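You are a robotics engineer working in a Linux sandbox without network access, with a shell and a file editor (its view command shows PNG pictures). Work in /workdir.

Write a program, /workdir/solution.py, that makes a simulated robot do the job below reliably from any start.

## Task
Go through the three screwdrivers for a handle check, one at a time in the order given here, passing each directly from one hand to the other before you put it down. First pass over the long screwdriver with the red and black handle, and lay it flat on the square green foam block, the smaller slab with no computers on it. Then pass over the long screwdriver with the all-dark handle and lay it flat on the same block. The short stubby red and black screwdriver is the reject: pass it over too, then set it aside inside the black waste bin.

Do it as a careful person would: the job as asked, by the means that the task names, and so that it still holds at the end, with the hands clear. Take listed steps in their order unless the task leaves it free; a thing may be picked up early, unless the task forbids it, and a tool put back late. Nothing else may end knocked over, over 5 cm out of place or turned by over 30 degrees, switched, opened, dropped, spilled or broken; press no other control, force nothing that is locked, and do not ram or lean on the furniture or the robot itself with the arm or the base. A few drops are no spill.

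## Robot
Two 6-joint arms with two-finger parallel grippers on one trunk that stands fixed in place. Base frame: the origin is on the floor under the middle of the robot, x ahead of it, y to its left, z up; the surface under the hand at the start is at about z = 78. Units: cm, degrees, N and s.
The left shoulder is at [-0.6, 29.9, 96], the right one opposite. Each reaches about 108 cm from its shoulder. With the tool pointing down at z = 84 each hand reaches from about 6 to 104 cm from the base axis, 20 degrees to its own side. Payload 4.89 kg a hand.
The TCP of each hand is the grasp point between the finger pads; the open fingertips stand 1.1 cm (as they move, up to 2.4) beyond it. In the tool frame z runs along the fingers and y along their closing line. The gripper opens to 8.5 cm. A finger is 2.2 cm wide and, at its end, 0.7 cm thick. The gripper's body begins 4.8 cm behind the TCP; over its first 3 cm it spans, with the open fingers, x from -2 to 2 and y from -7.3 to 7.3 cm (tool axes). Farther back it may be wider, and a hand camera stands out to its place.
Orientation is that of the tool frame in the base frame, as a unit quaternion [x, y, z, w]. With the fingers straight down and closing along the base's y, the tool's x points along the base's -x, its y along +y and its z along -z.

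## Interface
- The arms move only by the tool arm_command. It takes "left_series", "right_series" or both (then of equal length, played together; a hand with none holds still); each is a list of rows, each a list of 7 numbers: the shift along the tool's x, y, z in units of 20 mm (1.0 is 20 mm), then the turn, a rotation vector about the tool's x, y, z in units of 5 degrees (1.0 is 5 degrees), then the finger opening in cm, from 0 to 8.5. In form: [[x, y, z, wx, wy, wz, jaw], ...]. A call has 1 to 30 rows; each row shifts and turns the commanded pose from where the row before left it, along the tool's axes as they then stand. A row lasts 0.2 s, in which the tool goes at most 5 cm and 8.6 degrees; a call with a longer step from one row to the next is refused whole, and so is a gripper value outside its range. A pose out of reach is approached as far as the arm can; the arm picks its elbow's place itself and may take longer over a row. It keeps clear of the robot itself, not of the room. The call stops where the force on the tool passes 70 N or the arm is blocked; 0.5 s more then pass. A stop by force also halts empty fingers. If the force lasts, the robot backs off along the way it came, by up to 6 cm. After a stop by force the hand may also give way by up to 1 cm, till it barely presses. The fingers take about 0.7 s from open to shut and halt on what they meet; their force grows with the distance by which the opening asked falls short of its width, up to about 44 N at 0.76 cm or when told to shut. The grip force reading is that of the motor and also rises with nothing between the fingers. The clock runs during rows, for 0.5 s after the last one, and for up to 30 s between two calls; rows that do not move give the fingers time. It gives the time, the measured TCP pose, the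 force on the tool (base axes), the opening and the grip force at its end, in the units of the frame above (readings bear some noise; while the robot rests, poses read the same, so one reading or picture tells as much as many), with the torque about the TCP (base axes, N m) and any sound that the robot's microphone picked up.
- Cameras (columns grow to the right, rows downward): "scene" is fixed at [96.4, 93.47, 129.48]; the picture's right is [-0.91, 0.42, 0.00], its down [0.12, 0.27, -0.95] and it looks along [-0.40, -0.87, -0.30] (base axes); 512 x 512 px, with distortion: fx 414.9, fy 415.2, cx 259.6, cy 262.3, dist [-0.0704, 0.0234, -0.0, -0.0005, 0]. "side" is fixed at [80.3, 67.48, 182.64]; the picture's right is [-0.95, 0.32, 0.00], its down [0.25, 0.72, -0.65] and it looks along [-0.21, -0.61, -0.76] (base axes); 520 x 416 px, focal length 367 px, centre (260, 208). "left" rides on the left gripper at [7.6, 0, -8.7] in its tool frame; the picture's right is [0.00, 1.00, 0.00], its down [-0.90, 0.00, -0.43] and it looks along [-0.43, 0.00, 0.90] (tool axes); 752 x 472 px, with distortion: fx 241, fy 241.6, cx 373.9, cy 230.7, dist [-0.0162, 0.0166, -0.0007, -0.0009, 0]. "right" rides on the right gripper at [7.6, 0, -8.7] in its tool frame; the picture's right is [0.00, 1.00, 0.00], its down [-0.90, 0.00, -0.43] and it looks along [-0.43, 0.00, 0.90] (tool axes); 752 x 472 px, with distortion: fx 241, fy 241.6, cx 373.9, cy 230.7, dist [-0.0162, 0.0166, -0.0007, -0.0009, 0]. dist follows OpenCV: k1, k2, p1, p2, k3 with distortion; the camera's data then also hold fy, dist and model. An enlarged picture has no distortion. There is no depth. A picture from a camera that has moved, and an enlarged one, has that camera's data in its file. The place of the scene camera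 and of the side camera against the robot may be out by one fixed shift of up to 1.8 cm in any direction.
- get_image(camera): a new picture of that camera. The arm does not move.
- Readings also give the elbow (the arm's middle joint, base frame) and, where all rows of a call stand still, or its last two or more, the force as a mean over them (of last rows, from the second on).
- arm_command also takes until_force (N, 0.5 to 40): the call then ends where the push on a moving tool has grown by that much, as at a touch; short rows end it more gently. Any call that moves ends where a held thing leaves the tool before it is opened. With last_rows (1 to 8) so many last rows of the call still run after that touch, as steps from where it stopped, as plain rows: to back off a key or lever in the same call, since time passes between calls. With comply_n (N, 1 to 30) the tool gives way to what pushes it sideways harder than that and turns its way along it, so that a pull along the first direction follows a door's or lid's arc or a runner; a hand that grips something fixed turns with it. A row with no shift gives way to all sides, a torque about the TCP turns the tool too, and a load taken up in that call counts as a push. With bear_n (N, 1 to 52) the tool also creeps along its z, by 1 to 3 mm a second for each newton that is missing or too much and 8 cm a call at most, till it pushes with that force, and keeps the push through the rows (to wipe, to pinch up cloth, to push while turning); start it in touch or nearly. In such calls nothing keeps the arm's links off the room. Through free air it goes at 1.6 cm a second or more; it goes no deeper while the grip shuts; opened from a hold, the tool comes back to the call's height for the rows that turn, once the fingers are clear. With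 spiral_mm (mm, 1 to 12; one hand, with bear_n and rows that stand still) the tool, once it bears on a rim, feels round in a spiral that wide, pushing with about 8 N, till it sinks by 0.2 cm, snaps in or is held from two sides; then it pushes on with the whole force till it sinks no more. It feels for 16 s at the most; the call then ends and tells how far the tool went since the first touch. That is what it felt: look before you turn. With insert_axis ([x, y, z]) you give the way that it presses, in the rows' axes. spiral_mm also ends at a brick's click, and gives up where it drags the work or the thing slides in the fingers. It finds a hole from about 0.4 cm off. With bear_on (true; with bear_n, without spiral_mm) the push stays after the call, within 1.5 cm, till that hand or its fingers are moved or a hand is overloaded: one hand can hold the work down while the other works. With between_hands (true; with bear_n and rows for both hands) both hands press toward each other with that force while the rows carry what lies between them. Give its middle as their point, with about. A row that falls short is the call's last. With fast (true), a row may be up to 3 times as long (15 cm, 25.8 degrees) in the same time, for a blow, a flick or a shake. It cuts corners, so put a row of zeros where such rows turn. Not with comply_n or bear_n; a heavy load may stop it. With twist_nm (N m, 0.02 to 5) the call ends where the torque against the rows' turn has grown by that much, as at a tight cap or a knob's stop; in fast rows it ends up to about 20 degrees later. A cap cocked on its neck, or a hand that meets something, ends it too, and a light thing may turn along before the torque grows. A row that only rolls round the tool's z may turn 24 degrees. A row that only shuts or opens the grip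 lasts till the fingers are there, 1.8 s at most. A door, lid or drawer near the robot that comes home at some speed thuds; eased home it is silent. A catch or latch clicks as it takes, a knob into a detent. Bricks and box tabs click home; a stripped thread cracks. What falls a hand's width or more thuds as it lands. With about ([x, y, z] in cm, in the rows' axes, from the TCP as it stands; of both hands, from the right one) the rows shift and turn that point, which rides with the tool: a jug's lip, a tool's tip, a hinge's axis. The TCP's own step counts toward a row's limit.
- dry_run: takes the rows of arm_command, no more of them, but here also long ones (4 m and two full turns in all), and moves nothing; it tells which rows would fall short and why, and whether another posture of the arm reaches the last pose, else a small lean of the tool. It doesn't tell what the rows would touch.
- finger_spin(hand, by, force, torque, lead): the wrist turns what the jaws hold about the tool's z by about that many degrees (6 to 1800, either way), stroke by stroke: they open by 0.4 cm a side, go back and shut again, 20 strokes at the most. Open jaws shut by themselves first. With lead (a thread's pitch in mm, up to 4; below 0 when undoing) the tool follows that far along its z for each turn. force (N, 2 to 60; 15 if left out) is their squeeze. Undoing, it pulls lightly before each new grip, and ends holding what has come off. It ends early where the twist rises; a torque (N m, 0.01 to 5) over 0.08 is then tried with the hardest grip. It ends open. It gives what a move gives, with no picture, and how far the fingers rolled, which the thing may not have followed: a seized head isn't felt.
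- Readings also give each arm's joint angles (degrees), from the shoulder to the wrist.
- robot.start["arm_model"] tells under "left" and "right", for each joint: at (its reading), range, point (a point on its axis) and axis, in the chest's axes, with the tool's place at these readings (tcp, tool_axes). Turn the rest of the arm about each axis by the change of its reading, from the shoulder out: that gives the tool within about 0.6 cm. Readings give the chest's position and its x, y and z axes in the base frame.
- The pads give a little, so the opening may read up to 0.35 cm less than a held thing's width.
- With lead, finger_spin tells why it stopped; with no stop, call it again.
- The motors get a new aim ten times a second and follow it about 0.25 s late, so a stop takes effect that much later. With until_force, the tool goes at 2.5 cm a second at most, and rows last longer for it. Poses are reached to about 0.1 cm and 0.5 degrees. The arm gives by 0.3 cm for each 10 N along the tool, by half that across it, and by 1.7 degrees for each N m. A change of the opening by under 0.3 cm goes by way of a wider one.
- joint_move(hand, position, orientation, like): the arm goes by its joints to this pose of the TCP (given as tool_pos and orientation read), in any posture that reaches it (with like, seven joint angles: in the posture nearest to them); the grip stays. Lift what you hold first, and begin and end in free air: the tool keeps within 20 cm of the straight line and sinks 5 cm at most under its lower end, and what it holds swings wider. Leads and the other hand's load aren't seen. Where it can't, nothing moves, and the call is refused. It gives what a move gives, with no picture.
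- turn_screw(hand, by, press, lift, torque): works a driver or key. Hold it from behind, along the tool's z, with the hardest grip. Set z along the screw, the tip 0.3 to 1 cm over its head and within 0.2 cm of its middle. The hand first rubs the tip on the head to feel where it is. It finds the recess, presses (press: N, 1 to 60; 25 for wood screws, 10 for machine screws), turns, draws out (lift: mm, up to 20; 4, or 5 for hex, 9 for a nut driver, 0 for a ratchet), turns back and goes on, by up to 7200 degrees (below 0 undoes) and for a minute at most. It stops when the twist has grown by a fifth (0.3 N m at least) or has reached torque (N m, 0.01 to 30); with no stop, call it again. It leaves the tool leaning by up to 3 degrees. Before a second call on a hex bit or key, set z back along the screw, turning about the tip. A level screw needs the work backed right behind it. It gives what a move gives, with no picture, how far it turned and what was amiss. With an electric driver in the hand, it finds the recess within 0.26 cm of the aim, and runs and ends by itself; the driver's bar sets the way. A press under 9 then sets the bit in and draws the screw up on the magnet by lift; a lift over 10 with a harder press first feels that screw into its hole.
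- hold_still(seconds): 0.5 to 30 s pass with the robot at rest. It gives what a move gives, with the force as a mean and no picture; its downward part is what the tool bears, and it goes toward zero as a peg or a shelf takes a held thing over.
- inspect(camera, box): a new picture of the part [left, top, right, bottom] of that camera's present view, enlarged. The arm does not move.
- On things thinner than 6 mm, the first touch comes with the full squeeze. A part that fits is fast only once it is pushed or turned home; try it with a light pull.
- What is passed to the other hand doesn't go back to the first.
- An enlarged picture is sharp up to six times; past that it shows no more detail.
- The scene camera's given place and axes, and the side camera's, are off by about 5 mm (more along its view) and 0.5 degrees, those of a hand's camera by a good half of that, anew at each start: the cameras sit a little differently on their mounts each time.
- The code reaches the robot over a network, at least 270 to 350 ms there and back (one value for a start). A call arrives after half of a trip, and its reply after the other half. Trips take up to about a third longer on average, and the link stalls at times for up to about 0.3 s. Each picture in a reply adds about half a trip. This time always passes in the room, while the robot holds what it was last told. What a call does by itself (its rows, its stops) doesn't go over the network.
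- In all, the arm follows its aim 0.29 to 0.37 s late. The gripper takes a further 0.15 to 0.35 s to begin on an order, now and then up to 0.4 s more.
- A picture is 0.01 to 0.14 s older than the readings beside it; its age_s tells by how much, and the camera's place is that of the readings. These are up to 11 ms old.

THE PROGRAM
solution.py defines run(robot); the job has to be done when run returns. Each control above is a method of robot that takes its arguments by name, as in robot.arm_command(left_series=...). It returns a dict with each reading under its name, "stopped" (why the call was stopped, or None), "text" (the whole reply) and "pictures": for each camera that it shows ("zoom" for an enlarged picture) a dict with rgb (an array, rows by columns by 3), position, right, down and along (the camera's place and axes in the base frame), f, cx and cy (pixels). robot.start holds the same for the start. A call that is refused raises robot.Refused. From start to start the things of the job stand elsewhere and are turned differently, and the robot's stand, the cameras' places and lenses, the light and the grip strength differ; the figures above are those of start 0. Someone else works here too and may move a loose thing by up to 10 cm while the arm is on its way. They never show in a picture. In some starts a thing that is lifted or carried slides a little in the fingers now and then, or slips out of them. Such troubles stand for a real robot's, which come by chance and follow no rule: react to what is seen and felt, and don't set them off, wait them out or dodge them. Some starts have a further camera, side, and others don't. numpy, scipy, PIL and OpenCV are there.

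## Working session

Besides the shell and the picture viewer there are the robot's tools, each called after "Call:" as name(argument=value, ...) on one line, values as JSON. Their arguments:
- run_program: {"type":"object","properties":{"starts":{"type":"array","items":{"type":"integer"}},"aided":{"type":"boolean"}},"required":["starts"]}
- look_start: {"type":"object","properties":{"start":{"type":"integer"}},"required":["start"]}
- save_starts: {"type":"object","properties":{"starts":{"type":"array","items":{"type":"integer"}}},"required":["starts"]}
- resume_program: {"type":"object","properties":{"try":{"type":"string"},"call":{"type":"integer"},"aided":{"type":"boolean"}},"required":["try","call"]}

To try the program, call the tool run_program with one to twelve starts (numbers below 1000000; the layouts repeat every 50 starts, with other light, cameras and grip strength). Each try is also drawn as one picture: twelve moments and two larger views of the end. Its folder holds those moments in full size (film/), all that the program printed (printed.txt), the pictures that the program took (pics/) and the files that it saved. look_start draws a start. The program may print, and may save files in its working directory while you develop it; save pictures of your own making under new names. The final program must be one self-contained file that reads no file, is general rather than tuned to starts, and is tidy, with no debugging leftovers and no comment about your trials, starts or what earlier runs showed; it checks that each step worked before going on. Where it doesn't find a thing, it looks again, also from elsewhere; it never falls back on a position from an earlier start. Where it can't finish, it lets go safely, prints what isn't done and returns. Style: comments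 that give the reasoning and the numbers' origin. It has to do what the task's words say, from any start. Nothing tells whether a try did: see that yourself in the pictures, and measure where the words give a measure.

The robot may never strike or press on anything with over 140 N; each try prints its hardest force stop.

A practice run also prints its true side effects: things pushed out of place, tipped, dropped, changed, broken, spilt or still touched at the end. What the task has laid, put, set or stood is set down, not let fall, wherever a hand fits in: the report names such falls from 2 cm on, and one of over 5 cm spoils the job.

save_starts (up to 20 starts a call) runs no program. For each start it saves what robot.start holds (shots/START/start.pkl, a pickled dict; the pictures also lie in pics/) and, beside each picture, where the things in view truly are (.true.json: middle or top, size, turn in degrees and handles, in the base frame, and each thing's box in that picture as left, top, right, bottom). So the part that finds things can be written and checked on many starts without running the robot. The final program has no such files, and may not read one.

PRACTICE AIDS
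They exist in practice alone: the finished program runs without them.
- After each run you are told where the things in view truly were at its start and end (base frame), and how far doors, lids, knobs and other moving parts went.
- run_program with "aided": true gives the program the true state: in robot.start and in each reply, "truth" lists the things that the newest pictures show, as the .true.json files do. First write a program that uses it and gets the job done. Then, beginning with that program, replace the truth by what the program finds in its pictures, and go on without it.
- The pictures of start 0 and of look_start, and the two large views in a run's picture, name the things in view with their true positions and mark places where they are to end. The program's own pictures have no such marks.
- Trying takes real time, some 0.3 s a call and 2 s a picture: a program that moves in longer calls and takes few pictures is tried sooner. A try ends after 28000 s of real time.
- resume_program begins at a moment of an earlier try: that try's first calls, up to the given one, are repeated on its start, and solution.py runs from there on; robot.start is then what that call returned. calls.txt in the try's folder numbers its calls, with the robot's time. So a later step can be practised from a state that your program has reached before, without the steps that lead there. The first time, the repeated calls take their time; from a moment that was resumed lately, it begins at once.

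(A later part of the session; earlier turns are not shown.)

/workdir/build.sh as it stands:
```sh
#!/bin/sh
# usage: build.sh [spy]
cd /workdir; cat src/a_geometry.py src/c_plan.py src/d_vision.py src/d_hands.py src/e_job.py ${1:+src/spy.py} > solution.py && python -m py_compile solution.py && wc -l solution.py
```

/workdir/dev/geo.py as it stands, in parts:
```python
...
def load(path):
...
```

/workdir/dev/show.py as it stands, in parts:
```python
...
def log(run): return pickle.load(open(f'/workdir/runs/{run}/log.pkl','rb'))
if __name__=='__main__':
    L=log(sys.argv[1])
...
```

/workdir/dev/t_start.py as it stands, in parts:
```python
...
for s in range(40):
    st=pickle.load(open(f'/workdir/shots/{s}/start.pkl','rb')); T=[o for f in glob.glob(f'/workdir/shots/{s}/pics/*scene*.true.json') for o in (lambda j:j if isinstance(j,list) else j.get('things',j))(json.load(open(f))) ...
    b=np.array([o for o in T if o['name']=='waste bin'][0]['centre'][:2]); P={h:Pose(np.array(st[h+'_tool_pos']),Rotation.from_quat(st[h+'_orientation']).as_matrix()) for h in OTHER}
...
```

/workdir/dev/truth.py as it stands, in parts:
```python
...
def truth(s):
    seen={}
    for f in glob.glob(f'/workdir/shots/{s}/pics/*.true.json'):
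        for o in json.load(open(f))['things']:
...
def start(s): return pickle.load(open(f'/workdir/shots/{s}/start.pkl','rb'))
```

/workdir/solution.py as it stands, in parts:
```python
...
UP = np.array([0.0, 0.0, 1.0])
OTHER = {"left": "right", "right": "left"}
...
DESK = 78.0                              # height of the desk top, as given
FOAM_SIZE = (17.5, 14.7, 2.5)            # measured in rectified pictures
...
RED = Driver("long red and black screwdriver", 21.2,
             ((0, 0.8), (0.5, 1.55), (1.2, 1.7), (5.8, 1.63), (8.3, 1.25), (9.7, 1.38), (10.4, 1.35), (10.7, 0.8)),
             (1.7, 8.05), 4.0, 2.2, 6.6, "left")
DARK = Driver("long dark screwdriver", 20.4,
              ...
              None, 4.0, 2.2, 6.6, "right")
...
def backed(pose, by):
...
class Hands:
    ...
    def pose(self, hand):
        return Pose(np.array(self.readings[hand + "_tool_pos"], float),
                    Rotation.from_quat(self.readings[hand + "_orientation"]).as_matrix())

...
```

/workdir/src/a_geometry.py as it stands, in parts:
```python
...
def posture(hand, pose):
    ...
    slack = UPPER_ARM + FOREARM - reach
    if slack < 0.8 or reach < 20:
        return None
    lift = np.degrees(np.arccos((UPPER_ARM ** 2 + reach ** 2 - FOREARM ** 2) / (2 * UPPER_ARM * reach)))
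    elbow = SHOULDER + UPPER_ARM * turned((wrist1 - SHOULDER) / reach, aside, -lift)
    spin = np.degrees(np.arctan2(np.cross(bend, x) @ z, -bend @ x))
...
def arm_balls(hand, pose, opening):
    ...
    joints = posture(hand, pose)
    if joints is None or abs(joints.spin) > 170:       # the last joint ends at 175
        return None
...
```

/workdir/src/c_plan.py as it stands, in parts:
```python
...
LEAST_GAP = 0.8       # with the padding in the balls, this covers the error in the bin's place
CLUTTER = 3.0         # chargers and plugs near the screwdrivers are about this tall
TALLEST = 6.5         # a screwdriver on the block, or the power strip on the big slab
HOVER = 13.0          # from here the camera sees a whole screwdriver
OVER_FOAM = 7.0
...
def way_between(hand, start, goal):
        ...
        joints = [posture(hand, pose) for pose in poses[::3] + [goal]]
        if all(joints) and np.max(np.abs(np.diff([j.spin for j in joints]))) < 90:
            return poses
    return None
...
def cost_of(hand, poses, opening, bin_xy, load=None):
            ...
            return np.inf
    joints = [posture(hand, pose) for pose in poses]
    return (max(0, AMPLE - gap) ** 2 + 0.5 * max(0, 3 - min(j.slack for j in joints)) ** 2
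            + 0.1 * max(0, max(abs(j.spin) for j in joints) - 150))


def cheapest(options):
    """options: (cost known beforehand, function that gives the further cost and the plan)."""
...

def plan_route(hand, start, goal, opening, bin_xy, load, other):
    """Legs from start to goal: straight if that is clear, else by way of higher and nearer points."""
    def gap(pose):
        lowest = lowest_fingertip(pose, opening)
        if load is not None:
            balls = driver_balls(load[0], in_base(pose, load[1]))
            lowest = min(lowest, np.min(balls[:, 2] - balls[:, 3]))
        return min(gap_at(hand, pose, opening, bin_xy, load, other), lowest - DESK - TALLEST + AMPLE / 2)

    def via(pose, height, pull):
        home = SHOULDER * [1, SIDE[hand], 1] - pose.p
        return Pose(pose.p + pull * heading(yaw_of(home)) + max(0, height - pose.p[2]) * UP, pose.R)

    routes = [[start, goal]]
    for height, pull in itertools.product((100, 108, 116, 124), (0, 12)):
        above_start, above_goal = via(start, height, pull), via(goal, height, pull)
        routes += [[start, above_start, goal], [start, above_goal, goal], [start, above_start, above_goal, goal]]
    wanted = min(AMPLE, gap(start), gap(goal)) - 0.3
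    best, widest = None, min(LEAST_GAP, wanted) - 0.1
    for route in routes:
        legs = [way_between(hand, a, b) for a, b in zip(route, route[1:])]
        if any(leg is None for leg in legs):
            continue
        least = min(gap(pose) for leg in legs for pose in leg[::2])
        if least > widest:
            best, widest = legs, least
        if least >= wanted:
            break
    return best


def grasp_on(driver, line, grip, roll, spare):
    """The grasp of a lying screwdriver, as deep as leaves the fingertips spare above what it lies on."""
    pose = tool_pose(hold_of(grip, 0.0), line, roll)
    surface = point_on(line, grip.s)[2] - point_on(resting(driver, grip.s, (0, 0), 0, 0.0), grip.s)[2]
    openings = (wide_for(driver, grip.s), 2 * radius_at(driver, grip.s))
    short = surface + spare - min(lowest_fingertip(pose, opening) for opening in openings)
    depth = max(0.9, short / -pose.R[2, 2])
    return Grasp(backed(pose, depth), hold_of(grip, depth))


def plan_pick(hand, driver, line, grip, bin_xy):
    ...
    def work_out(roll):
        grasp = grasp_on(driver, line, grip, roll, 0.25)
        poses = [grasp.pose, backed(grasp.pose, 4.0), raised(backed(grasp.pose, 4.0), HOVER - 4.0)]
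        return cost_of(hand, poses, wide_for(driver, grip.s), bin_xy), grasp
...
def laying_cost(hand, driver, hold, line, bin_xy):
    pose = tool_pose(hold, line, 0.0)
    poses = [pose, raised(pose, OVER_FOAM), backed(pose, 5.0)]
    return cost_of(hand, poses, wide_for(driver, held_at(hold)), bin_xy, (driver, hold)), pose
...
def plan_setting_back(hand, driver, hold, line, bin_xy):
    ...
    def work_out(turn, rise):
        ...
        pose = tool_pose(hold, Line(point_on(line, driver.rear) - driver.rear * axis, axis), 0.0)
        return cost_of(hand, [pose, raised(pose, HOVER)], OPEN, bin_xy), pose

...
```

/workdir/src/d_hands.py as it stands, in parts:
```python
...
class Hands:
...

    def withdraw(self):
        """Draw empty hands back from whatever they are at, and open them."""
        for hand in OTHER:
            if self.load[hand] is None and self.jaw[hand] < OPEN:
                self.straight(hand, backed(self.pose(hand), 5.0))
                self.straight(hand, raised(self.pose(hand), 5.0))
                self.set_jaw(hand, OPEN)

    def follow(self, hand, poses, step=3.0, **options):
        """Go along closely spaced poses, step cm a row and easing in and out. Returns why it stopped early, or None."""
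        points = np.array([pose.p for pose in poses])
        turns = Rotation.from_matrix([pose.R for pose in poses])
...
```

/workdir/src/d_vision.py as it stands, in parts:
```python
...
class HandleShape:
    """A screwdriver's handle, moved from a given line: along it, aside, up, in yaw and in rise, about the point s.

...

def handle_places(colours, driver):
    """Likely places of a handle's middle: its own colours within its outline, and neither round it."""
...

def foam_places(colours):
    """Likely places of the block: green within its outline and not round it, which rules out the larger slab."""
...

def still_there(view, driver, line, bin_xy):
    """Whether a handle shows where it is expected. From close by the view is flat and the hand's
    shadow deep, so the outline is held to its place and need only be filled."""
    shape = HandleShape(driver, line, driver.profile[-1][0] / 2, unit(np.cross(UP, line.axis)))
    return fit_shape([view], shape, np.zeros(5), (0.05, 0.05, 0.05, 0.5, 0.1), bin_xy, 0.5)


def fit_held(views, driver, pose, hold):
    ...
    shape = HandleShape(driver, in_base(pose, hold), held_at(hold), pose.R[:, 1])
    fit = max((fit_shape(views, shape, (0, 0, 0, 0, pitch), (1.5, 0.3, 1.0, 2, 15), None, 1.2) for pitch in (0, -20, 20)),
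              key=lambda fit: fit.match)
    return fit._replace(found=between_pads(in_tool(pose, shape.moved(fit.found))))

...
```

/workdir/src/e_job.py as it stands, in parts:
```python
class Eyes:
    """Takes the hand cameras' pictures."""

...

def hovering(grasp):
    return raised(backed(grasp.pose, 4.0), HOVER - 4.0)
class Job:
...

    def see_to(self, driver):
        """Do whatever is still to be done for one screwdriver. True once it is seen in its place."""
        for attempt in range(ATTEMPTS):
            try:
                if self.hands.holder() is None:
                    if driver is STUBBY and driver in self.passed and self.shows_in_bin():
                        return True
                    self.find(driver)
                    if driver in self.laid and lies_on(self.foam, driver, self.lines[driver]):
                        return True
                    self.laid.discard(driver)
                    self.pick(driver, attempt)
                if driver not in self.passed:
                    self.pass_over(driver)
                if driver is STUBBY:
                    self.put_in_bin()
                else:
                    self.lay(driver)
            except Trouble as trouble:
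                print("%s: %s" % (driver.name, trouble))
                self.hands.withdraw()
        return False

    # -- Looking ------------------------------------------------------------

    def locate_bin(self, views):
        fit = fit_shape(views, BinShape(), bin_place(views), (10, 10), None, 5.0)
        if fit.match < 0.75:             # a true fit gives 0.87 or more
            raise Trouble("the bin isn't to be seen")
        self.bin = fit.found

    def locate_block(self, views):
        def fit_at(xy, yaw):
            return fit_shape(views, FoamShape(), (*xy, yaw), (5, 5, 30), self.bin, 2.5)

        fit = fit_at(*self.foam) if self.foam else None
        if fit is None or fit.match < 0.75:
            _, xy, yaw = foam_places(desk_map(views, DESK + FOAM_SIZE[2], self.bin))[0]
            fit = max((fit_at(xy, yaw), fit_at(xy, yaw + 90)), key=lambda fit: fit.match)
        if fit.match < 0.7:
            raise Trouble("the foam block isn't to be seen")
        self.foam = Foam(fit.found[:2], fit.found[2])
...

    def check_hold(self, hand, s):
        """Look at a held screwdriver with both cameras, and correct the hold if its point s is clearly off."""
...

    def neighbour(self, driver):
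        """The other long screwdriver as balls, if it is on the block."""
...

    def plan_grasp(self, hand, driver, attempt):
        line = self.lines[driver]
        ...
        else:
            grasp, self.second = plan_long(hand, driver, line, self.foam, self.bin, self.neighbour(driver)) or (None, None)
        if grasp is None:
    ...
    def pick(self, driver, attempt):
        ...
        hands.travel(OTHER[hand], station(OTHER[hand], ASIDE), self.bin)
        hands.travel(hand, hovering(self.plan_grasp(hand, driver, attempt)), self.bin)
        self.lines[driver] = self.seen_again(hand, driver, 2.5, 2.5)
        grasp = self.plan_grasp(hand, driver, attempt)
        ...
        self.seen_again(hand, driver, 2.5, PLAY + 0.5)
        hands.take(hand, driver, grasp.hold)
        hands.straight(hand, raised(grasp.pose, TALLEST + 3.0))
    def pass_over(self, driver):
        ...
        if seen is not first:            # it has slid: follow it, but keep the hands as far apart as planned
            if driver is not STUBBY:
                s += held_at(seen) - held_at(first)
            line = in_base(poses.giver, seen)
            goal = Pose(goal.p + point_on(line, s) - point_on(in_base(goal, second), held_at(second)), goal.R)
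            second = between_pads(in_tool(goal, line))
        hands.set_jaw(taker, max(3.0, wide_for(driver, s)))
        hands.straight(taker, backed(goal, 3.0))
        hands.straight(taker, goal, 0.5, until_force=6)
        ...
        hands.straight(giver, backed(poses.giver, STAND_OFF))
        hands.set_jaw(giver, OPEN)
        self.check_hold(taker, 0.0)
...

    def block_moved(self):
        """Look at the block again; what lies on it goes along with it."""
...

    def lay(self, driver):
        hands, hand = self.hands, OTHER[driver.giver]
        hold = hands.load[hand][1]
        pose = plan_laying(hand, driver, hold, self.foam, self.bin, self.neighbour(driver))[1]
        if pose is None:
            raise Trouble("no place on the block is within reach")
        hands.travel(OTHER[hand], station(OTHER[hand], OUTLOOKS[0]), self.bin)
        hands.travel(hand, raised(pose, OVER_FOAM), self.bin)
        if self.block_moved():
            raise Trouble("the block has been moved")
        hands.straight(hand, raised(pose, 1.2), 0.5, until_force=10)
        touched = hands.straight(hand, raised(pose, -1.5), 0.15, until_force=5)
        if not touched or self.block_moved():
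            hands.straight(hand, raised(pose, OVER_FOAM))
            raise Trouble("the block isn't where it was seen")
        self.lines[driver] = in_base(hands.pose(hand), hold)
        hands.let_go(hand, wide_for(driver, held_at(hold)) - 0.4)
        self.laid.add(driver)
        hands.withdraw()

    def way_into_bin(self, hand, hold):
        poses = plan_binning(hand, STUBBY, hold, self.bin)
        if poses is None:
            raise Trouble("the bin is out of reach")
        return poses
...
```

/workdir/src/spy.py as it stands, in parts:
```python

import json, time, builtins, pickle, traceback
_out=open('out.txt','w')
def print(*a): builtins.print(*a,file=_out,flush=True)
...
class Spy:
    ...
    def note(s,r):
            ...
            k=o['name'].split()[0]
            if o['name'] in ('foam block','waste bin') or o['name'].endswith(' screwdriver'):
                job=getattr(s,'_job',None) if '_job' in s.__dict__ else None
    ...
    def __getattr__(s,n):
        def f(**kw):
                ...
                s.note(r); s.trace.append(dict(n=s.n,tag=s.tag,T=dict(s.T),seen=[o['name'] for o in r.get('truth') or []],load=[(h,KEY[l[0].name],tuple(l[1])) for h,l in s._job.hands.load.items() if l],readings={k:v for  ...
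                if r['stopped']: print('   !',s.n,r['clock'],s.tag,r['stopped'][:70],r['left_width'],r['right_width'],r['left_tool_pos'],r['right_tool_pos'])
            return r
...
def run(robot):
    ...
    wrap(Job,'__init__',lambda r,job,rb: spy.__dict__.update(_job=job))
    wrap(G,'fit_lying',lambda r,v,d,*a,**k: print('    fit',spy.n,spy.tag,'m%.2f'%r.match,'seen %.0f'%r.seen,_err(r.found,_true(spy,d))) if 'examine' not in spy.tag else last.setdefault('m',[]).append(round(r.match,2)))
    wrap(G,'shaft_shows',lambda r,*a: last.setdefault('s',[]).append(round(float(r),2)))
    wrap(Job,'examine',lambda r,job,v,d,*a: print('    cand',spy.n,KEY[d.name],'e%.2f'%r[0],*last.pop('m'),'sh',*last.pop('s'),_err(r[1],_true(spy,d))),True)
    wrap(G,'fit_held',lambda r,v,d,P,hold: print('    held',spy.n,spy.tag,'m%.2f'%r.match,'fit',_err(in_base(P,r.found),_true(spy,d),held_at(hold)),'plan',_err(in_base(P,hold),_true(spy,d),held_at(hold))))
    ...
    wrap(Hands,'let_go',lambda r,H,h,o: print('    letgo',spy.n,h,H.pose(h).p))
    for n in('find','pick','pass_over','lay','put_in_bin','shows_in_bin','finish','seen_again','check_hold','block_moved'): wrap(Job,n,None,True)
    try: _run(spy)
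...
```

```bash
cd /workdir && python - <<'E'
s=open('src/d_vision.py').read()
a=s.index('def handle_places('); b=s.index('def foam_places(')
s=s[:a]+'''def handle_places(colours, driver, foam):
    """Likely places of a handle's middle: its own colours within its outline, and neither round it.

    Nor may there be green round it, except the block's: the larger slab has dark and red things on it.
    """
    end = driver.profile[-1][0]

    def stencil(along, across):
        s = along + end / 2
        outside = np.maximum(np.abs(across) - radius_at(driver, np.clip(s, 1.0, end - 0.5)), np.abs(along) - end / 2)
        inside, ring = outside < 0, (outside > 0.8) & (outside < 2.0)
        ring = ring / ring.sum()
        if driver.grip is None:
            return -1.0 * inside / inside.sum() - ring, inside / inside.sum() - 1.5 * ring, -ring
        red, dark = inside * redness(driver, s, 0.2), inside * (1 - redness(driver, s, 0.2))
        red, dark = red / red.sum(), dark / dark.sum()
        return red / 2 - dark / 4 - ring, dark / 2 - red / 4 - ring, -ring

    slab = colours[..., 2] * (over_block(foam, np.dstack([MAP_X, MAP_Y])) < -4)
    return best_places([colours[..., 0], colours[..., 1], slab], stencil, end / 2 + 3, range(0, 360, 12), 4)


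'''+s[b:]
s=s.replace('''    return fit_shape([view], shape, np.zeros(5), (0.05, 0.05, 0.05, 0.5, 0.1), bin_xy, 0.5)
''','''    fit = fit_shape([view], shape, np.zeros(5), (0.05, 0.05, 0.05, 0.5, 0.1), bin_xy, 0.5)
    return fit.cover > 0.7 and fit.match > 0.55      # 1.2 cm to one side, they fall to about 0.6 and 0.45
''')
s=s.replace('''    """Whether a handle shows where it is expected. From close by the view is flat and the hand's
    shadow deep, so the outline is held to its place and need only be filled."""''','''    """Whether a handle shows where it is expected.

    From close by the view is flat and the hand's shadow deep, so the outline is held to its place.
    """''')
s=s.replace('''    fit = max((fit_shape(views, shape, (0, 0, 0, 0, pitch), (1.5, 0.3, 1.0, 2, 15), None, 1.2) for pitch in (0, -20, 20)),
              key=lambda fit: fit.match)
''','''    fit = max((fit_shape(views, shape, (along, 0, 0, 0, pitch), (1.5, 0.3, 1.0, 2, 15), None, 1.2)
               for along, pitch in ((0, 0), (0, -20), (0, 20), (-3, 0), (3, 0))), key=lambda fit: fit.match)
''')
s=s.replace('''def still_there(''','''def fit_block(views, xy, yaw, bin_xy):
    fit = fit_shape(views, FoamShape(), (*xy, yaw), (5, 5, 30), bin_xy, 2.5)
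    return fit._replace(found=Foam(fit.found[:2], fit.found[2]))


def still_there(''')
open('src/d_vision.py','w').write(s)

s=open('src/e_job.py').read()
a=s.index('    def see_to('); b=s.index('    def check_hold(')
s=s[:a]+'''    def see_to(self, driver):
        """Do whatever is still to be done for one screwdriver. True once it is seen in its place."""
        for attempt in range(ATTEMPTS):
            try:
                if self.hands.holder() is None:
                    if driver is STUBBY and driver in self.passed and self.shows_in_bin():
                        return True
                    self.find(driver)
                    if driver in self.laid and lies_on(self.foam, driver, self.lines[driver]):
                        return True
                    self.laid.discard(driver)
                    self.pick(driver, attempt)
                else:                    # a step went wrong with it in the hand
                    self.survey(OUTLOOKS[0])
                if driver not in self.passed:
                    self.pass_over(driver)
                if driver is STUBBY:
                    self.put_in_bin()
                else:
                    self.lay(driver)
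            except Trouble as trouble:
                print("%s: %s" % (driver.name, trouble))
                self.hands.withdraw()
        return False

    # -- Looking ------------------------------------------------------------

    def locate_bin(self, views):
        fit = fit_shape(views, BinShape(), bin_place(views), (10, 10), None, 5.0)
        if fit.match < 0.75:             # a true fit gives 0.87 or more
            raise Trouble("the bin isn't to be seen")
        self.bin = fit.found

    def locate_block(self, views):
        _, xy, yaw = foam_places(desk_map(views, DESK + FOAM_SIZE[2], self.bin))[0]
        fit = max((fit_block(views, xy, yaw + turn, self.bin) for turn in (0, 90)), key=lambda fit: fit.match)
        if fit.match < 0.7:              # a true fit gives 0.8 or more
            raise Trouble("the foam block isn't to be seen")
        before, self.foam = self.foam, fit.found
        if before is not None and has_moved(before, self.foam):      # what lies on it has gone along
            turn = turn_between(before, self.foam)
            for driver in self.laid:
                butt, axis = self.lines[driver]
                butt = np.append(self.foam.xy, 0) + turned(butt - np.append(before.xy, 0), UP, turn)
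                self.lines[driver] = Line(butt, turned(axis, UP, turn))

    def survey(self, outlook):
        """Look over the desk with both hands, and note where the bin and the block are."""
        for hand in OTHER:
            self.hands.travel(hand, station(hand, outlook), self.bin)
        views = self.eyes.look(*OTHER)
        self.locate_bin(views)
        self.locate_block(views)
        return views

    def examine(self, views, driver, xy, yaw):
        """Enlarge a likely place and fit the screwdriver there, either way round. Gives the evidence and the line."""
        end, surface = driver.profile[-1][0], surface_at(self.foam, xy)
        lines = [resting(driver, end / 2, xy, yaw + turn, surface) for turn in (0, 180)]
        x, y, z = point_on(lines[0], np.linspace(-1, end + 1, 12)).T[:, None]
        view, weight = max(((view, view.on_level(x, y, z, self.bin)[1]) for view in views),
                           key=lambda seen: (np.mean(seen[1] > 0), np.mean(seen[1])))
        if not np.any(weight):
            return 0.0, None
        view = self.eyes.enlarge(view, point_on(lines[0], end / 2), 17.0)
        results = []
        for line in lines:
            fit = fit_lying([view], driver, line, self.bin, 1.5)
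            if may_lean(self.foam, driver, fit.found):
                fit = fit_lying([view, *views], driver, fit.found, self.bin, 1.5, level=False)
            shaft = min(shaft_shows(view, driver, fit.found), 0.45)
            results.append((fit.match * np.mean(weight > 0) + shaft / 2, fit.found))
        return max(results, key=lambda result: result[0])

    def find(self, driver):
        """Search the desk for a screwdriver, from other outlooks too if need be.

        The right one gives an evidence of about 1.05, and anything else less than 0.8.
        """
        most, trouble = 0.8, Trouble("it isn't to be seen")
        self.lines.pop(driver, None)
        for outlook in OUTLOOKS:
            try:
                views = self.survey(outlook)
            except Trouble as problem:
                trouble = problem
                continue
            colours = desk_map(views, surface_at(self.foam, np.dstack([MAP_X, MAP_Y])) + 1.6, self.bin)
            others = self.neighbours(driver)
            for _, xy, yaw in handle_places(colours, driver, self.foam):
                if others is not None and np.min(np.linalg.norm(others[:, :2] - xy, axis=1) - others[:, 3]) < 0.5:
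                    continue
                evidence, line = self.examine(views, driver, xy, yaw)
                if evidence > most:
                    most, self.lines[driver] = evidence, line
                if most > 0.92:
                    return
        if driver not in self.lines:
            raise trouble

    def seen_again(self, hand, driver, within):
        """The lying screwdriver as a hand sees it from above, provided that it is within so many cm of where it was."""
        line = self.lines[driver]
        fit = fit_lying(self.eyes.look(hand), driver, line, self.bin, 1.5, not may_lean(self.foam, driver, line))
        s = np.array([0.2, 0.7]) * driver.profile[-1][0]
        if fit.match < LEAST_MATCH or np.max(np.linalg.norm(point_on(fit.found, s) - point_on(line, s), axis=1)) > within:
            raise Trouble("it isn't where it was seen")
        return fit.found

'''+s[b:]
a=s.index('    def neighbour('); b=s.index('    def plan_grasp(')
s=s[:a]+'''    def neighbours(self, driver):
        """The other screwdrivers on the block as balls, or None."""
        balls = [driver_balls(other, self.lines[other]) for other in self.laid - {driver} if other in self.lines]
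        return np.vstack(balls) if balls else None

'''+s[b:]
s=s.replace('self.neighbour(driver)','self.neighbours(driver)')
a=s.index('        self.lines[driver] = self.seen_again(hand, driver, 2.5, 2.5)'); b=s.index('        hands.take(hand, driver, grasp.hold)')
s=s[:a]+'''        self.lines[driver] = self.seen_again(hand, driver, 3.0)
        grasp = self.plan_grasp(hand, driver, attempt)
        hands.travel(hand, hovering(grasp), self.bin)
        hands.set_jaw(hand, wide_for(driver, held_at(grasp.hold)))
        # It may be moved at any time, so look again before the fingers go round it; if in doubt, from above.
        hands.straight(hand, backed(grasp.pose, 4.0))
        if not still_there(*self.eyes.look(hand), driver, self.lines[driver], self.bin):
            hands.straight(hand, hovering(grasp))
            self.seen_again(hand, driver, 1.0)
            hands.straight(hand, backed(grasp.pose, 4.0))
        hands.straight(hand, grasp.pose, 0.5, until_force=8)
        if not hands.arrived(hand, grasp.pose, 0.8):
            raise Trouble("the fingers met something")
'''+s[b:]
a=s.index('    def block_moved('); b=s.index('    def way_into_bin(')
s=s[:a]+'''    def lay(self, driver):
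        hands, hand = self.hands, OTHER[driver.giver]
        hold, foam = hands.load[hand][1], self.foam
        pose = plan_laying(hand, driver, hold, foam, self.bin, self.neighbours(driver))[1]
        if pose is None:
            raise Trouble("no place on the block is within reach")
        hands.travel(hand, raised(pose, OVER_FOAM), self.bin)
        # The arm hides much of the block now; if in doubt, look from above.
        fit = fit_block(self.eyes.look(*OTHER), *foam, self.bin)
        if fit.match < 0.7 or has_moved(foam, fit.found):
            self.survey(OUTLOOKS[0])
            if has_moved(foam, self.foam):
                raise Trouble("the block has been moved")
            hands.travel(hand, raised(pose, OVER_FOAM), self.bin)
        # Should it have pitched in the fingers, the first, firmer push levels it on the foam.
        hands.straight(hand, raised(pose, 1.2), 0.5, until_force=10)
        if not hands.straight(hand, raised(pose, -1.5), 0.15, until_force=5):
            hands.straight(hand, raised(pose, OVER_FOAM))
            raise Trouble("the block wasn't felt under it")
        hands.let_go(hand, wide_for(driver, held_at(hold)) - 0.4)
        self.laid.add(driver)
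        hands.withdraw()

'''+s[b:]
s=s.replace('''            if driver is not STUBBY:
                s += held_at(seen) - held_at(first)
''','''            if driver is not STUBBY:
                s = max(1.3, s + held_at(seen) - held_at(first))
                s = max(s, 12.2) if s > 9.5 else s       # past the collar, take the bare shaft
''')
s=s.replace('''def hovering(grasp):''','''def turn_between(foam, other):
    return (other.yaw - foam.yaw + 90) % 180 - 90


def has_moved(foam, other):
    """Two looks at a block that stays differ by up to 1.5 cm and 4 degrees."""
    return np.linalg.norm(other.xy - foam.xy) > 2.0 or abs(turn_between(foam, other)) > 8


def hovering(grasp):''')
open('src/e_job.py','w').write(s)

s=open('src/c_plan.py').read()
s=s.replace("return cost_of(hand, [pose, raised(pose, HOVER)], OPEN, bin_xy), pose","return cost_of(hand, [pose, raised(pose, HOVER)], OPEN, bin_xy, (driver, hold)), pose")
s=s.replace('''    routes = [[start, goal]]
''','''    if gap_at(hand, goal, opening, bin_xy, load) < 0:
        return None
    routes = [[start, goal]]
''')
open('src/c_plan.py','w').write(s)

s=open('src/spy.py').read()
s=s.replace("'seen %.0f'%r.seen","'c%.2f'%r.cover").replace(",'block_moved')",",'survey')")
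s=s.replace("""    wrap(G,'shaft_shows'""","""    wrap(G,'still_there',lambda r,*a: r or print('doubt',spy.n,spy.tag))
    wrap(G,'fit_block',lambda r,*a: 'survey' in spy.tag or print('    block',spy.n,'m%.2f'%r.match,r.found.xy-spy._job.foam.xy,'%.1f'%(r.found.yaw-spy._job.foam.yaw)))
    wrap(G,'shaft_shows'""")
s=s.replace("*last.pop('m'),'sh',*last.pop('s'),_err(r[1],_true(spy,d)))","*last.pop('m',[]),'sh',*last.pop('s',[]),r[1] and _err(r[1],_true(spy,d)))")
open('src/spy.py','w').write(s)
E
./build.sh
cat > dev/fake.py <<'E'
"""Kinematic dry run of the job's planning, with the truth in place of vision."""
import sys,glob,json,pickle,time
exec(open('/workdir/solution.py').read().split('\nimport json, time')[0])
np.set_printoptions(precision=1,suppress=True,linewidth=170)
KEY={RED:'flat',DARK:'cross',STUBBY:'stubby'}
def layout(s):
    T={o['name'].split()[0]:o for f in sorted(glob.glob(f'/workdir/shots/{s}/pics/*.true.json')) for o in (lambda j:j if isinstance(j,list) else j.get('things',j))(json.load(open(f))) if o['name'] in('foam block','waste bin') or o['name'].endswith(' screwdriver')}
    st=pickle.load(open(f'/workdir/shots/{s}/start.pkl','rb')); st={k:v for k,v in st.items() if k!='pictures'}
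    return st,np.array(T['waste']['centre'][:2]),Foam(np.array(T['foam']['centre'][:2]),T['foam']['yaw']+76.7),{d:resting(d,d.length/2,T[k]['centre'][:2],T[k]['yaw'],DESK) for d,k in KEY.items()}
class Fake:
    def __init__(s,st): s.start=dict(st,stopped=None); s.r=dict(s.start); s.path=[]
    def arm_command(s,until_force=None,**kw):
        (name,rows),=kw.items(); h=name.split('_')[0]; r=s.r=dict(s.r,stopped=None); H=s.job.hands
        p=np.array(r[h+'_tool_pos'],float); R=Rotation.from_quat(r[h+'_orientation']).as_matrix(); assert len(rows)<=30
        for row in rows:
            assert np.linalg.norm(row[:3])<=2.5 and np.linalg.norm(row[3:6])*5<=8.6
            p=p+R@row[:3]*2; R=R@Rotation.from_rotvec(np.array(row[3:6])*5,degrees=True).as_matrix()
            P=Pose(p,R); B=arm_balls(h,P,r[h+'_width']); L=H.load[h]
            if L: ln=in_base(P,L[1]); LB=driver_balls(L[0],ln); B=None if B is None else np.vstack([B,LB])
            s.path.append((h,L and KEY[L[0]],L is not None and L[0] in s.job.passed,point_on(ln,4) if L else p,-9 if B is None else gap_to_bin(B,s.job.true_bin),0 if B is None else gap_between(B[6:],H.arm(OTHER[h])[6:])))
            if L and until_force and until_force<=5 and np.min(LB[:,2]-LB[:,3])<surface_at(s.job.true_foam,LB[3,:2])-0.2: r['stopped']='touch'; break
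        r[h+'_tool_pos']=p; r[h+'_orientation']=Rotation.from_matrix(R).as_quat()
        if rows[-1][6]>0: r[h+'_width']=rows[-1][6]
        elif not H.load[h]: r[h+'_width']=s.thick
        return r
class FJob(Job):
    def __init__(s,n):
        st,s.true_bin,s.true_foam,s.T=layout(n); s.fake=Fake(st); Job.__init__(s,s.fake); s.fake.job=s; s.eyes.look=lambda *c:[None]*len(c); s.inbin=False
        H=s.hands; take,let=H.take,H.let_go
        def t(h,d,hold): s.fake.thick=2*np.max(radius_at(d,held_at(hold)+np.array([-.8,.8]))); take(h,d,hold)
        def l(h,o):
            d,hold=H.load[h]; s.T[d]=in_base(H.pose(h),hold); s.inbin=d is STUBBY and not H.load[OTHER[h]]
            if s.inbin: B=driver_balls(d,s.T[d]); s.fall=np.min(B[:,2]-B[:,3])-BIN_FLOOR
            let(h,o)
        H.take,H.let_go=t,l
        globals().update(still_there=lambda *a:True,fit_block=lambda *a:Fit(s.true_foam,1,1),red_in_bin=lambda *a:9*s.inbin)
    def locate_bin(s,v): s.bin=s.true_bin
    def locate_block(s,v): s.foam=s.true_foam
    def find(s,d): s.survey(OUTLOOKS[0]); s.lines[d]=s.T[d]
    def seen_again(s,h,d,w): return s.T[d]
    def check_hold(s,h,x): return s.hands.load[h][1]
    def report(s):
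        P=s.fake.path; out='bin %.1f arms %.1f'%(min(p[4] for p in P),min(p[5] for p in P))
        for k in KEY.values():
            for ps in(False,True):
                Q=np.array([p[3] for p in P if p[1]==k and p[2]==ps])
                if len(Q): out+=' %s%d z%.0f x%.0f'%(k[0],ps,Q[:,2].max()-DESK,Q[:,0].min())
        return out
if __name__=='__main__':
    for n in range(int(sys.argv[1]),40,2):
        t=time.time(); j=FJob(n); ok=all(j.see_to(d) for d in KEY); print(n,ok,j.report(),'fall %.1f'%getattr(j,'fall',-9),'%.0fs'%(time.time()-t),flush=True)
E
cd dev; python fake.py 0 > /tmp/f0 & python fake.py 1 > /tmp/f1; wait; cat /tmp/f0 /tmp/f1 | sort -n
```

```text
1449 solution.py
0 True bin 2.0 arms 2.6 f0 z11 x55 f1 z11 x56 c0 z11 x57 c1 z11 x57 s0 z15 x54 s1 z43 x54 fall -0.6 23s
long red and black screwdriver: no clear way for the right arm
long red and black screwdriver: no clear way for the right arm
long red and black screwdriver: no clear way for the right arm
long red and black screwdriver: no clear way for the right arm
long red and black screwdriver: no clear way for the right arm
long red and black screwdriver: no clear way for the right arm
long red and black screwdriver: no clear way for the right arm
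1 True bin 2.0 arms 2.6 f0 z11 x62 f1 z21 x62 c0 z21 x51 c1 z14 x63 s0 z15 x53 s1 z43 x55 fall -0.6 15s
2 True bin 2.0 arms 2.6 f0 z11 x61 f1 z11 x63 c0 z11 x56 c1 z11 x57 s0 z15 x50 s1 z43 x54 fall -0.6 21s
3 True bin 2.0 arms 2.6 f0 z11 x54 f1 z11 x56 c0 z11 x49 c1 z11 x57 s0 z15 x41 s1 z43 x54 fall -0.6 12s
4 True bin 2.0 arms 2.6 f0 z11 x61 f1 z11 x62 c0 z11 x48 c1 z11 x57 s0 z15 x41 s1 z43 x54 fall -0.6 16s
5 True bin 2.0 arms 2.6 f0 z11 x58 f1 z21 x60 c0 z21 x41 c1 z11 x57 s0 z15 x47 s1 z43 x54 fall -0.6 15s
6 True bin 2.0 arms 2.6 f0 z11 x57 f1 z11 x57 c0 z11 x57 c1 z11 x57 s0 z15 x55 s1 z43 x55 fall -0.6 19s
7 True bin 2.0 arms 2.6 f0 z11 x57 f1 z11 x58 c0 z11 x48 c1 z11 x57 s0 z15 x44 s1 z43 x54 fall -0.6 15s
8 True bin 2.0 arms 2.6 f0 z11 x62 f1 z11 x63 c0 z11 x56 c1 z11 x57 s0 z15 x51 s1 z43 x54 fall -0.6 19s
9 True bin 2.0 arms 2.6 f0 z11 x57 f1 z11 x57 c0 z21 x50 c1 z11 x58 s0 z15 x48 s1 z43 x54 fall -0.6 19s
10 True bin 2.0 arms 2.6 f0 z11 x62 f1 z11 x63 c0 z11 x62 c1 z11 x63 s0 z15 x50 s1 z43 x54 fall -0.6 19s
11 True bin 2.0 arms 2.6 f0 z11 x38 f1 z11 x56 c0 z11 x56 c1 z11 x57 s0 z15 x40 s1 z43 x54 fall -0.6 18s
12 True bin 2.0 arms 2.6 f0 z11 x55 f1 z11 x57 c0 z21 x57 c1 z11 x63 s0 z15 x56 s1 z43 x56 fall -0.6 12s
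13 True bin 2.0 arms 2.6 f0 z11 x49 f1 z11 x56 c0 z11 x49 c1 z11 x57 s0 z15 x46 s1 z43 x54 fall -0.6 17s
14 True bin 2.0 arms 2.6 f0 z11 x62 f1 z11 x63 c0 z21 x51 c1 z11 x63 s0 z15 x55 s1 z43 x56 fall -0.6 14s
15 True bin 2.0 arms 2.5 f0 z11 x55 f1 z11 x56 c0 z13 x51 c1 z13 x57 s0 z15 x45 s1 z43 x54 fall -0.6 18s
16 True bin 2.0 arms 2.6 f0 z11 x51 f1 z11 x56 c0 z11 x48 c1 z11 x57 s0 z15 x51 s1 z43 x54 fall -0.6 16s
17 True bin 2.0 arms 2.6 f0 z11 x57 f1 z11 x57 c0 z11 x57 c1 z11 x57 s0 z15 x51 s1 z43 x54 fall -0.6 14s
18 True bin 2.0 arms 2.6 f0 z11 x53 f1 z11 x57 c0 z11 x51 c1 z11 x57 s0 z15 x46 s1 z43 x54 fall -0.6 18s
19 True bin 2.0 arms 2.6 f0 z11 x62 f1 z11 x62 c0 z21 x49 c1 z11 x62 s0 z15 x47 s1 z43 x54 fall -0.6 18s
20 True bin 2.0 arms 2.6 f0 z11 x57 f1 z11 x58 c0 z21 x47 c1 z11 x59 s0 z15 x48 s1 z43 x54 fall -0.6 14s
21 True bin 2.0 arms 2.6 f0 z11 x57 f1 z11 x58 c0 z11 x52 c1 z11 x57 s0 z15 x48 s1 z43 x54 fall -0.6 15s
22 True bin 2.0 arms 2.6 f0 z11 x61 f1 z11 x62 c0 z11 x55 c1 z11 x56 s0 z15 x48 s1 z43 x46 fall -0.6 21s
23 True bin 1.5 arms 2.5 f0 z11 x45 f1 z11 x56 c0 z11 x53 c1 z11 x56 s0 z15 x47 s1 z42 x54 fall -0.6 16s
24 True bin 2.0 arms 2.5 f0 z11 x53 f1 z11 x57 c0 z11 x62 c1 z11 x63 s0 z15 x50 s1 z43 x54 fall -0.6 23s
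25 True bin 2.0 arms 2.6 f0 z11 x53 f1 z11 x57 c0 z21 x48 c1 z11 x61 s0 z15 x46 s1 z43 x54 fall -0.6 19s
26 True bin 2.0 arms 2.6 f0 z11 x61 f1 z11 x61 c0 z11 x62 c1 z11 x63 s0 z15 x53 s1 z43 x54 fall -0.6 17s
27 True bin 2.0 arms 2.6 f0 z11 x62 f1 z11 x63 c0 z11 x53 c1 z11 x56 s0 z15 x53 s1 z43 x54 fall -0.6 21s
28 True bin 2.0 arms 2.6 f0 z11 x59 f1 z11 x61 c0 z37 x44 c1 z11 x57 s0 z15 x51 s1 z43 x54 fall -0.6 22s
29 True bin 2.0 arms 2.6 f0 z11 x62 f1 z11 x63 c0 z21 x47 c1 z11 x60 s0 z15 x51 s1 z43 x54 fall -0.6 16s
30 True bin 2.0 arms 2.6 f0 z11 x54 f1 z11 x57 c0 z21 x47 c1 z11 x56 s0 z15 x42 s1 z43 x54 fall -0.6 18s
31 True bin 2.0 arms 2.6 f0 z11 x51 f1 z11 x57 c0 z21 x47 c1 z11 x61 s0 z15 x47 s1 z43 x54 fall -0.6 19s
32 True bin 2.0 arms 2.6 f0 z11 x60 f1 z11 x61 c0 z11 x56 c1 z11 x57 s0 z15 x46 s1 z43 x54 fall -0.6 21s
33 False bin -9.0 arms 0.0 f0 z11 x63 f1 z11 x63 fall -9.0 9s
34 True bin 2.0 arms 2.6 f0 z11 x53 f1 z11 x54 c0 z21 x41 c1 z11 x57 s0 z15 x45 s1 z43 x54 fall -0.6 21s
35 True bin 2.0 arms 2.6 f0 z11 x62 f1 z11 x63 c0 z11 x62 c1 z11 x62 s0 z15 x51 s1 z43 x54 fall -0.6 19s
36 True bin 2.0 arms 2.6 f0 z11 x57 f1 z11 x57 c0 z21 x44 c1 z11 x57 s0 z15 x45 s1 z43 x54 fall -0.6 17s
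37 True bin 2.0 arms 2.6 f0 z11 x62 f1 z11 x62 c0 z21 x46 c1 z11 x59 s0 z15 x49 s1 z43 x54 fall -0.6 22s
38 True bin 2.0 arms 2.6 f0 z11 x62 f1 z11 x62 c0 z21 x44 c1 z11 x57 s0 z15 x53 s1 z43 x54 fall -0.6 15s
39 True bin 2.0 arms 2.6 f0 z11 x61 f1 z11 x63 c0 z21 x48 c1 z11 x60 s0 z15 x50 s1 z43 x54 fall -0.6 17s
```

```bash
cd /workdir && python - <<'E'
s=open('src/a_geometry.py').read()
s=s.replace('''    if slack < 0.8 or reach < 20:
        return None
    lift = np.degrees(np.arccos((UPPER_ARM ** 2 + reach ** 2 - FOREARM ** 2) / (2 * UPPER_ARM * reach)))
''','''    if slack < -2 or reach < 20:
        return None
    lift = np.degrees(np.arccos(min(1, (UPPER_ARM ** 2 + reach ** 2 - FOREARM ** 2) / (2 * UPPER_ARM * reach))))
''')
s=s.replace("abs(joints.spin) > 170:       # the last joint ends at 175","abs(joints.spin) > 173:       # the last joint ends at 175")
open('src/a_geometry.py','w').write(s)

s=open('src/c_plan.py').read()
s=s.replace('''        if all(joints) and np.max(np.abs(np.diff([j.spin for j in joints]))) < 90:
''','''        if (all(joints) and np.max(np.abs(np.diff([j.spin for j in joints]))) < 90
                and min(j.slack for j in joints) > min(LEAST_SLACK, joints[0].slack) - 0.2):
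''')
s=s.replace('''CLUTTER = 3.0 ''','''LEAST_SLACK = 0.8     # of reach; the arm's model is good to about 0.6
CLUTTER = 3.0 ''')
s=s.replace('''    joints = [posture(hand, pose) for pose in poses]
    return (max(0, AMPLE - gap) ** 2 + 0.5 * max(0, 3 - min(j.slack for j in joints)) ** 2
            + 0.1 * max(0, max(abs(j.spin) for j in joints) - 150))
''','''    joints = [posture(hand, pose) for pose in poses]
    slack, spin = min(j.slack for j in joints), max(abs(j.spin) for j in joints)
    if slack < LEAST_SLACK or spin > 168:
        return np.inf
    return max(0, AMPLE - gap) ** 2 + 0.5 * max(0, 3 - slack) ** 2 + 0.1 * max(0, spin - 150)
''')
a=s.index('def plan_route('); b=s.index('def grasp_on(')
s=s[:a]+'''def plan_route(hand, start, goal, opening, bin_xy, load, other):
    """Legs from start to goal: straight if that is clear, else by way of points as little higher and nearer as will do.

    A low way over the desk keeps a fall short, should the load slip.
    """
    def gap(pose):
        lowest = lowest_fingertip(pose, opening)
        if load is not None:
            balls = driver_balls(load[0], in_base(pose, load[1]))
            lowest = min(lowest, np.min(balls[:, 2] - balls[:, 3]))
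        return min(gap_at(hand, pose, opening, bin_xy, load, other), lowest - DESK - TALLEST + AMPLE / 2)

    def via(pose, height, pull):
        home = SHOULDER * [1, SIDE[hand], 1] - pose.p
        return Pose(pose.p + pull * heading(yaw_of(home)) + max(0, height - pose.p[2]) * UP, pose.R)

    def routes():
        yield []
        yield [Pose(goal.p, start.R)]
        yield [Pose(start.p, goal.R)]
        for rise, pull in sorted(itertools.product((0, 6, 12, 20, 28, 36), (0, 6, 12)), key=sum)[1:]:
            height = min(min(start.p[2], goal.p[2]) + rise, 126.0)
            first, last = via(start, height, pull), via(goal, height, pull)
            yield from ([first], [last], [first, last], [first, Pose(last.p, first.R)])

    if gap_at(hand, goal, opening, bin_xy, load) < 0:
        return None
    wanted = min(AMPLE - 1, gap(start), gap(goal)) - 0.3
    best, widest = None, min(LEAST_GAP, wanted) - 0.1
    for route in routes():
        route = [start, *route, goal]
        legs = [way_between(hand, a, b) for a, b in zip(route, route[1:])]
        if any(leg is None for leg in legs):
            continue
        poses = [pose for leg in legs for pose in leg]
        if all(gap(pose) > widest for pose in poses[::11]):
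            least = min(gap(pose) for pose in poses[::2])
            if least > widest:
                best, widest = legs, least
            if least >= wanted:
                break
    return best


def hovering(pose):
    """Where the hand comes from and goes to: back along the fingers till they are clear, then up."""
    return raised(backed(pose, CLEAR), HOVER - CLEAR)


'''+s[b:]
s=s.replace("poses = [grasp.pose, backed(grasp.pose, 4.0), raised(backed(grasp.pose, 4.0), HOVER - 4.0)]","poses = [grasp.pose, backed(grasp.pose, CLEAR), hovering(grasp.pose)]")
s=s.replace("poses = [pose, raised(pose, OVER_FOAM), backed(pose, 5.0)]","poses = [pose, raised(pose, OVER_FOAM), backed(pose, CLEAR)]")
s=s.replace('''HOVER = 13.0 ''','''CLEAR = 4.0           # drawn back by this much, the fingertips are off a handle
HOVER = 13.0 ''')
open('src/c_plan.py','w').write(s)

s=open('src/d_hands.py').read()
a=s.index('    def withdraw('); b=s.index('    def follow(')
s=s[:a]+'''    def withdraw(self):
        """Draw empty hands back from whatever they are at on the desk, and open them."""
        for hand in OTHER:
            if self.load[hand] is None and self.jaw[hand] < OPEN:
                short = DESK + TALLEST + 1.0 - lowest_fingertip(self.pose(hand), self.width(hand))
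                if short > 0:
                    clear = backed(self.pose(hand), CLEAR)
                    self.follow(hand, [self.pose(hand), clear, raised(clear, max(0, short - CLEAR / 2))], 1.5)
                self.set_jaw(hand, OPEN)

'''+s[b:]
open('src/d_hands.py','w').write(s)

s=open('src/e_job.py').read()
s=s.replace('''def hovering(grasp):
    return raised(backed(grasp.pose, 4.0), HOVER - 4.0)


''','')
s=s.replace("hovering(self.plan_grasp(hand, driver, attempt))","hovering(self.plan_grasp(hand, driver, attempt).pose)").replace("hovering(grasp)","hovering(grasp.pose)").replace("backed(grasp.pose, 4.0)","backed(grasp.pose, CLEAR)")
a=s.index("        hands.straight(taker, backed(goal, 3.0))"); b=s.index("        hands.set_jaw(giver, OPEN)")
s=s[:a]+'''        try:
            hands.straight(taker, backed(goal, CLEAR))
            hands.straight(taker, goal, 0.5, until_force=6)
            if not hands.arrived(taker, goal, 0.8):
                raise Trouble("the taking hand met something")
            hands.take(taker, driver, second)
        except Trouble:
            hands.straight(taker, backed(goal, STAND_OFF))
            raise
        self.passed.add(driver)
        try:
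            hands.let_go(giver, wide_for(driver, held_at(seen)) + 0.6)
        finally:
            hands.straight(giver, backed(poses.giver, STAND_OFF))
'''+s[b:]
open('src/e_job.py','w').write(s)
E
./build.sh; cd dev; python fake.py 0 > /tmp/f0 & python fake.py 1 > /tmp/f1; wait; cat /tmp/f0 /tmp/f1 | sort -n | awk '{print $1,$2,$4,$6,$8,$9,$11,$12,$14,$15,$17,$18,$23,$24,$27}' | paste - - 
```

```text
1474 solution.py
0 True 2.0 2.6 z11 x55 z11 x56 z11 x57 z11 x57 z36 x49 13s	long dark no way the right         
long dark no way the right         	long dark no way the right         
long dark no way the right         	long dark no way the right         
long dark no way the right         	long dark no way the right         
long dark no way the right         	1 True 2.0 2.6 z11 x62 z11 x63 z14 x57 z14 x63 z36 x55 17s
2 True 2.0 2.6 z11 x61 z11 x63 z11 x56 z11 x57 z35 x49 18s	3 True 2.0 2.6 z11 x54 z11 x56 z11 x49 z11 x57 z36 x45 16s
4 True 2.0 2.6 z11 x61 z11 x62 z11 x48 z11 x57 z36 x45 20s	5 True 2.0 2.6 z14 x58 z14 x60 z11 x47 z11 x57 z36 x45 18s
6 True 2.0 2.6 z11 x57 z11 x57 z11 x57 z11 x57 z35 x46 21s	7 True 2.0 2.6 z11 x57 z11 x58 z11 x48 z11 x57 z36 x54 20s
8 True 2.0 2.6 z11 x62 z11 x63 z11 x56 z11 x57 z35 x49 22s	9 True 2.0 2.6 z11 x57 z11 x57 z11 x56 z11 x58 z35 x49 22s
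10 True 2.0 2.6 z11 x62 z11 x63 z11 x62 z11 x63 z36 x49 20s	11 True 2.0 2.6 z11 x38 z11 x56 z11 x56 z11 x57 z36 x49 18s
12 True 2.0 2.6 z11 x55 z11 x57 z11 x62 z11 x63 z35 x52 21s	13 True 2.0 2.6 z11 x49 z11 x56 z11 x49 z11 x57 z36 x49 17s
14 True 2.0 2.6 z11 x62 z11 x63 z11 x62 z11 x63 z36 x51 20s	15 True 2.0 2.5 z11 x55 z11 x56 z13 x51 z13 x57 z36 x45 20s
16 True 2.0 2.6 z11 x51 z11 x56 z11 x48 z11 x57 z36 x49 20s	17 True 2.0 2.6 z11 x57 z11 x57 z11 x57 z11 x57 z36 x49 19s
18 True 2.0 2.6 z11 x53 z11 x57 z11 x51 z11 x57 z36 x49 21s	19 True 2.0 2.6 z11 x62 z11 x62 z11 x55 z11 x62 z36 x45 24s
20 True 2.0 2.6 z11 x57 z11 x58 z11 x58 z11 x59 z36 x49 20s	21 True 2.0 2.6 z11 x57 z11 x58 z11 x52 z11 x57 z35 x45 22s
22 True 2.0 2.6 z11 x61 z11 x62 z11 x55 z11 x56 z36 x54 21s	23 True 1.5 2.5 z11 x45 z11 x56 z11 x53 z11 x56 z36 x50 21s
24 True 2.0 2.5 z11 x53 z11 x57 z11 x62 z11 x63 z35 x49 21s	25 True 2.0 2.6 z11 x53 z11 x57 z11 x59 z11 x61 z36 x49 20s
26 True 2.0 2.6 z11 x61 z11 x61 z11 x62 z11 x63 z36 x49 20s	27 True 2.0 2.6 z11 x62 z11 x63 z11 x53 z11 x56 z35 x49 22s
28 True 2.0 2.6 z11 x59 z11 x61 z11 x56 z11 x57 z36 x45 21s	29 True 2.0 2.6 z11 x62 z11 x63 z11 x59 z11 x60 z36 x49 19s
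30 True 2.0 2.6 z11 x54 z11 x57 z11 x45 z11 x56 z36 x45 13s	31 True 2.0 2.6 z11 x51 z11 x57 z11 x59 z11 x61 z36 x49 21s
32 True 2.0 2.6 z11 x60 z11 x61 z11 x56 z11 x57 z36 x44 15s	33 False 4.5 2.6 z11 x63 z11 x63 -9.0 7s     
34 True 2.0 2.6 z11 x53 z11 x54 z11 x47 z11 x57 z36 x45 17s	35 True 2.0 2.6 z11 x62 z11 x63 z11 x62 z11 x62 z35 x49 17s
36 True 2.0 2.6 z11 x57 z11 x57 z11 x55 z11 x57 z36 x45 16s	37 True 2.0 2.6 z11 x62 z11 x62 z11 x52 z11 x59 z36 x45 17s
38 True 2.0 2.6 z11 x62 z11 x62 z11 x56 z11 x57 z36 x49 14s	39 True 2.0 2.6 z11 x61 z11 x63 z11 x59 z11 x60 z36 x49 15s
```

```bash
cd /workdir && sed -i 's/(0, 6, 12)), key=sum)\[1:\]:/(0, 6, 12)),\n                                 key=lambda detour: detour[0] + 2.5 * detour[1])[1:]:/' src/c_plan.py && ./build.sh && cd dev && python - <<'E'
from fake import *
j=FJob(33); j.see_to(RED); H=j.hands; P=H.pose('right'); print(P, posture('right',P)); 
j.find(DARK); H.travel('left',station('left',ASIDE),j.bin); g=j.plan_grasp('right',DARK,0); G=hovering(g.pose); print(G,posture('right',G),gap_at('right',G,OPEN,j.bin),gap_at('right',G,5,j.bin))
print(way_between('right',H.pose('right'),G) is None)
E
```

```text
1475 solution.py
Pose(p=array([ 52., -22., 122.]), R=array([[-1. ,  0. ,  0.2],
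       [ 0. ,  1. ,  0. ],
       [-0.2,  0. , -1. ]])) Posture(elbow=array([  1.8, -42.6, 138.3]), wrist1=array([ 40.1, -36.7, 144.1]), wrist2=array([ 38.1, -23.5, 144.1]), wrist3=array([ 47.8, -22. , 145.8]), slack=np.float64(22.491137139681456), spin=np.float64(8.630307807323108))
Pose(p=array([ 59.2, -24.4,  92.7]), R=array([[ 0. ,  1. ,  0.1],
       [ 0.7,  0. , -0.7],
       [-0.7,  0.1, -0.7]])) Posture(elbow=array([ 23. , -35.4, 134.4]), wrist1=array([ 53.3, -23.6, 112.6]), wrist2=array([ 48.5, -11.1, 112.6]), wrist3=array([ 57.5,  -7.6, 110.1]), slack=np.float64(28.296038473082476), spin=np.float64(116.67754769527832)) -0.0913789276815079 1.353921981566399
False
```

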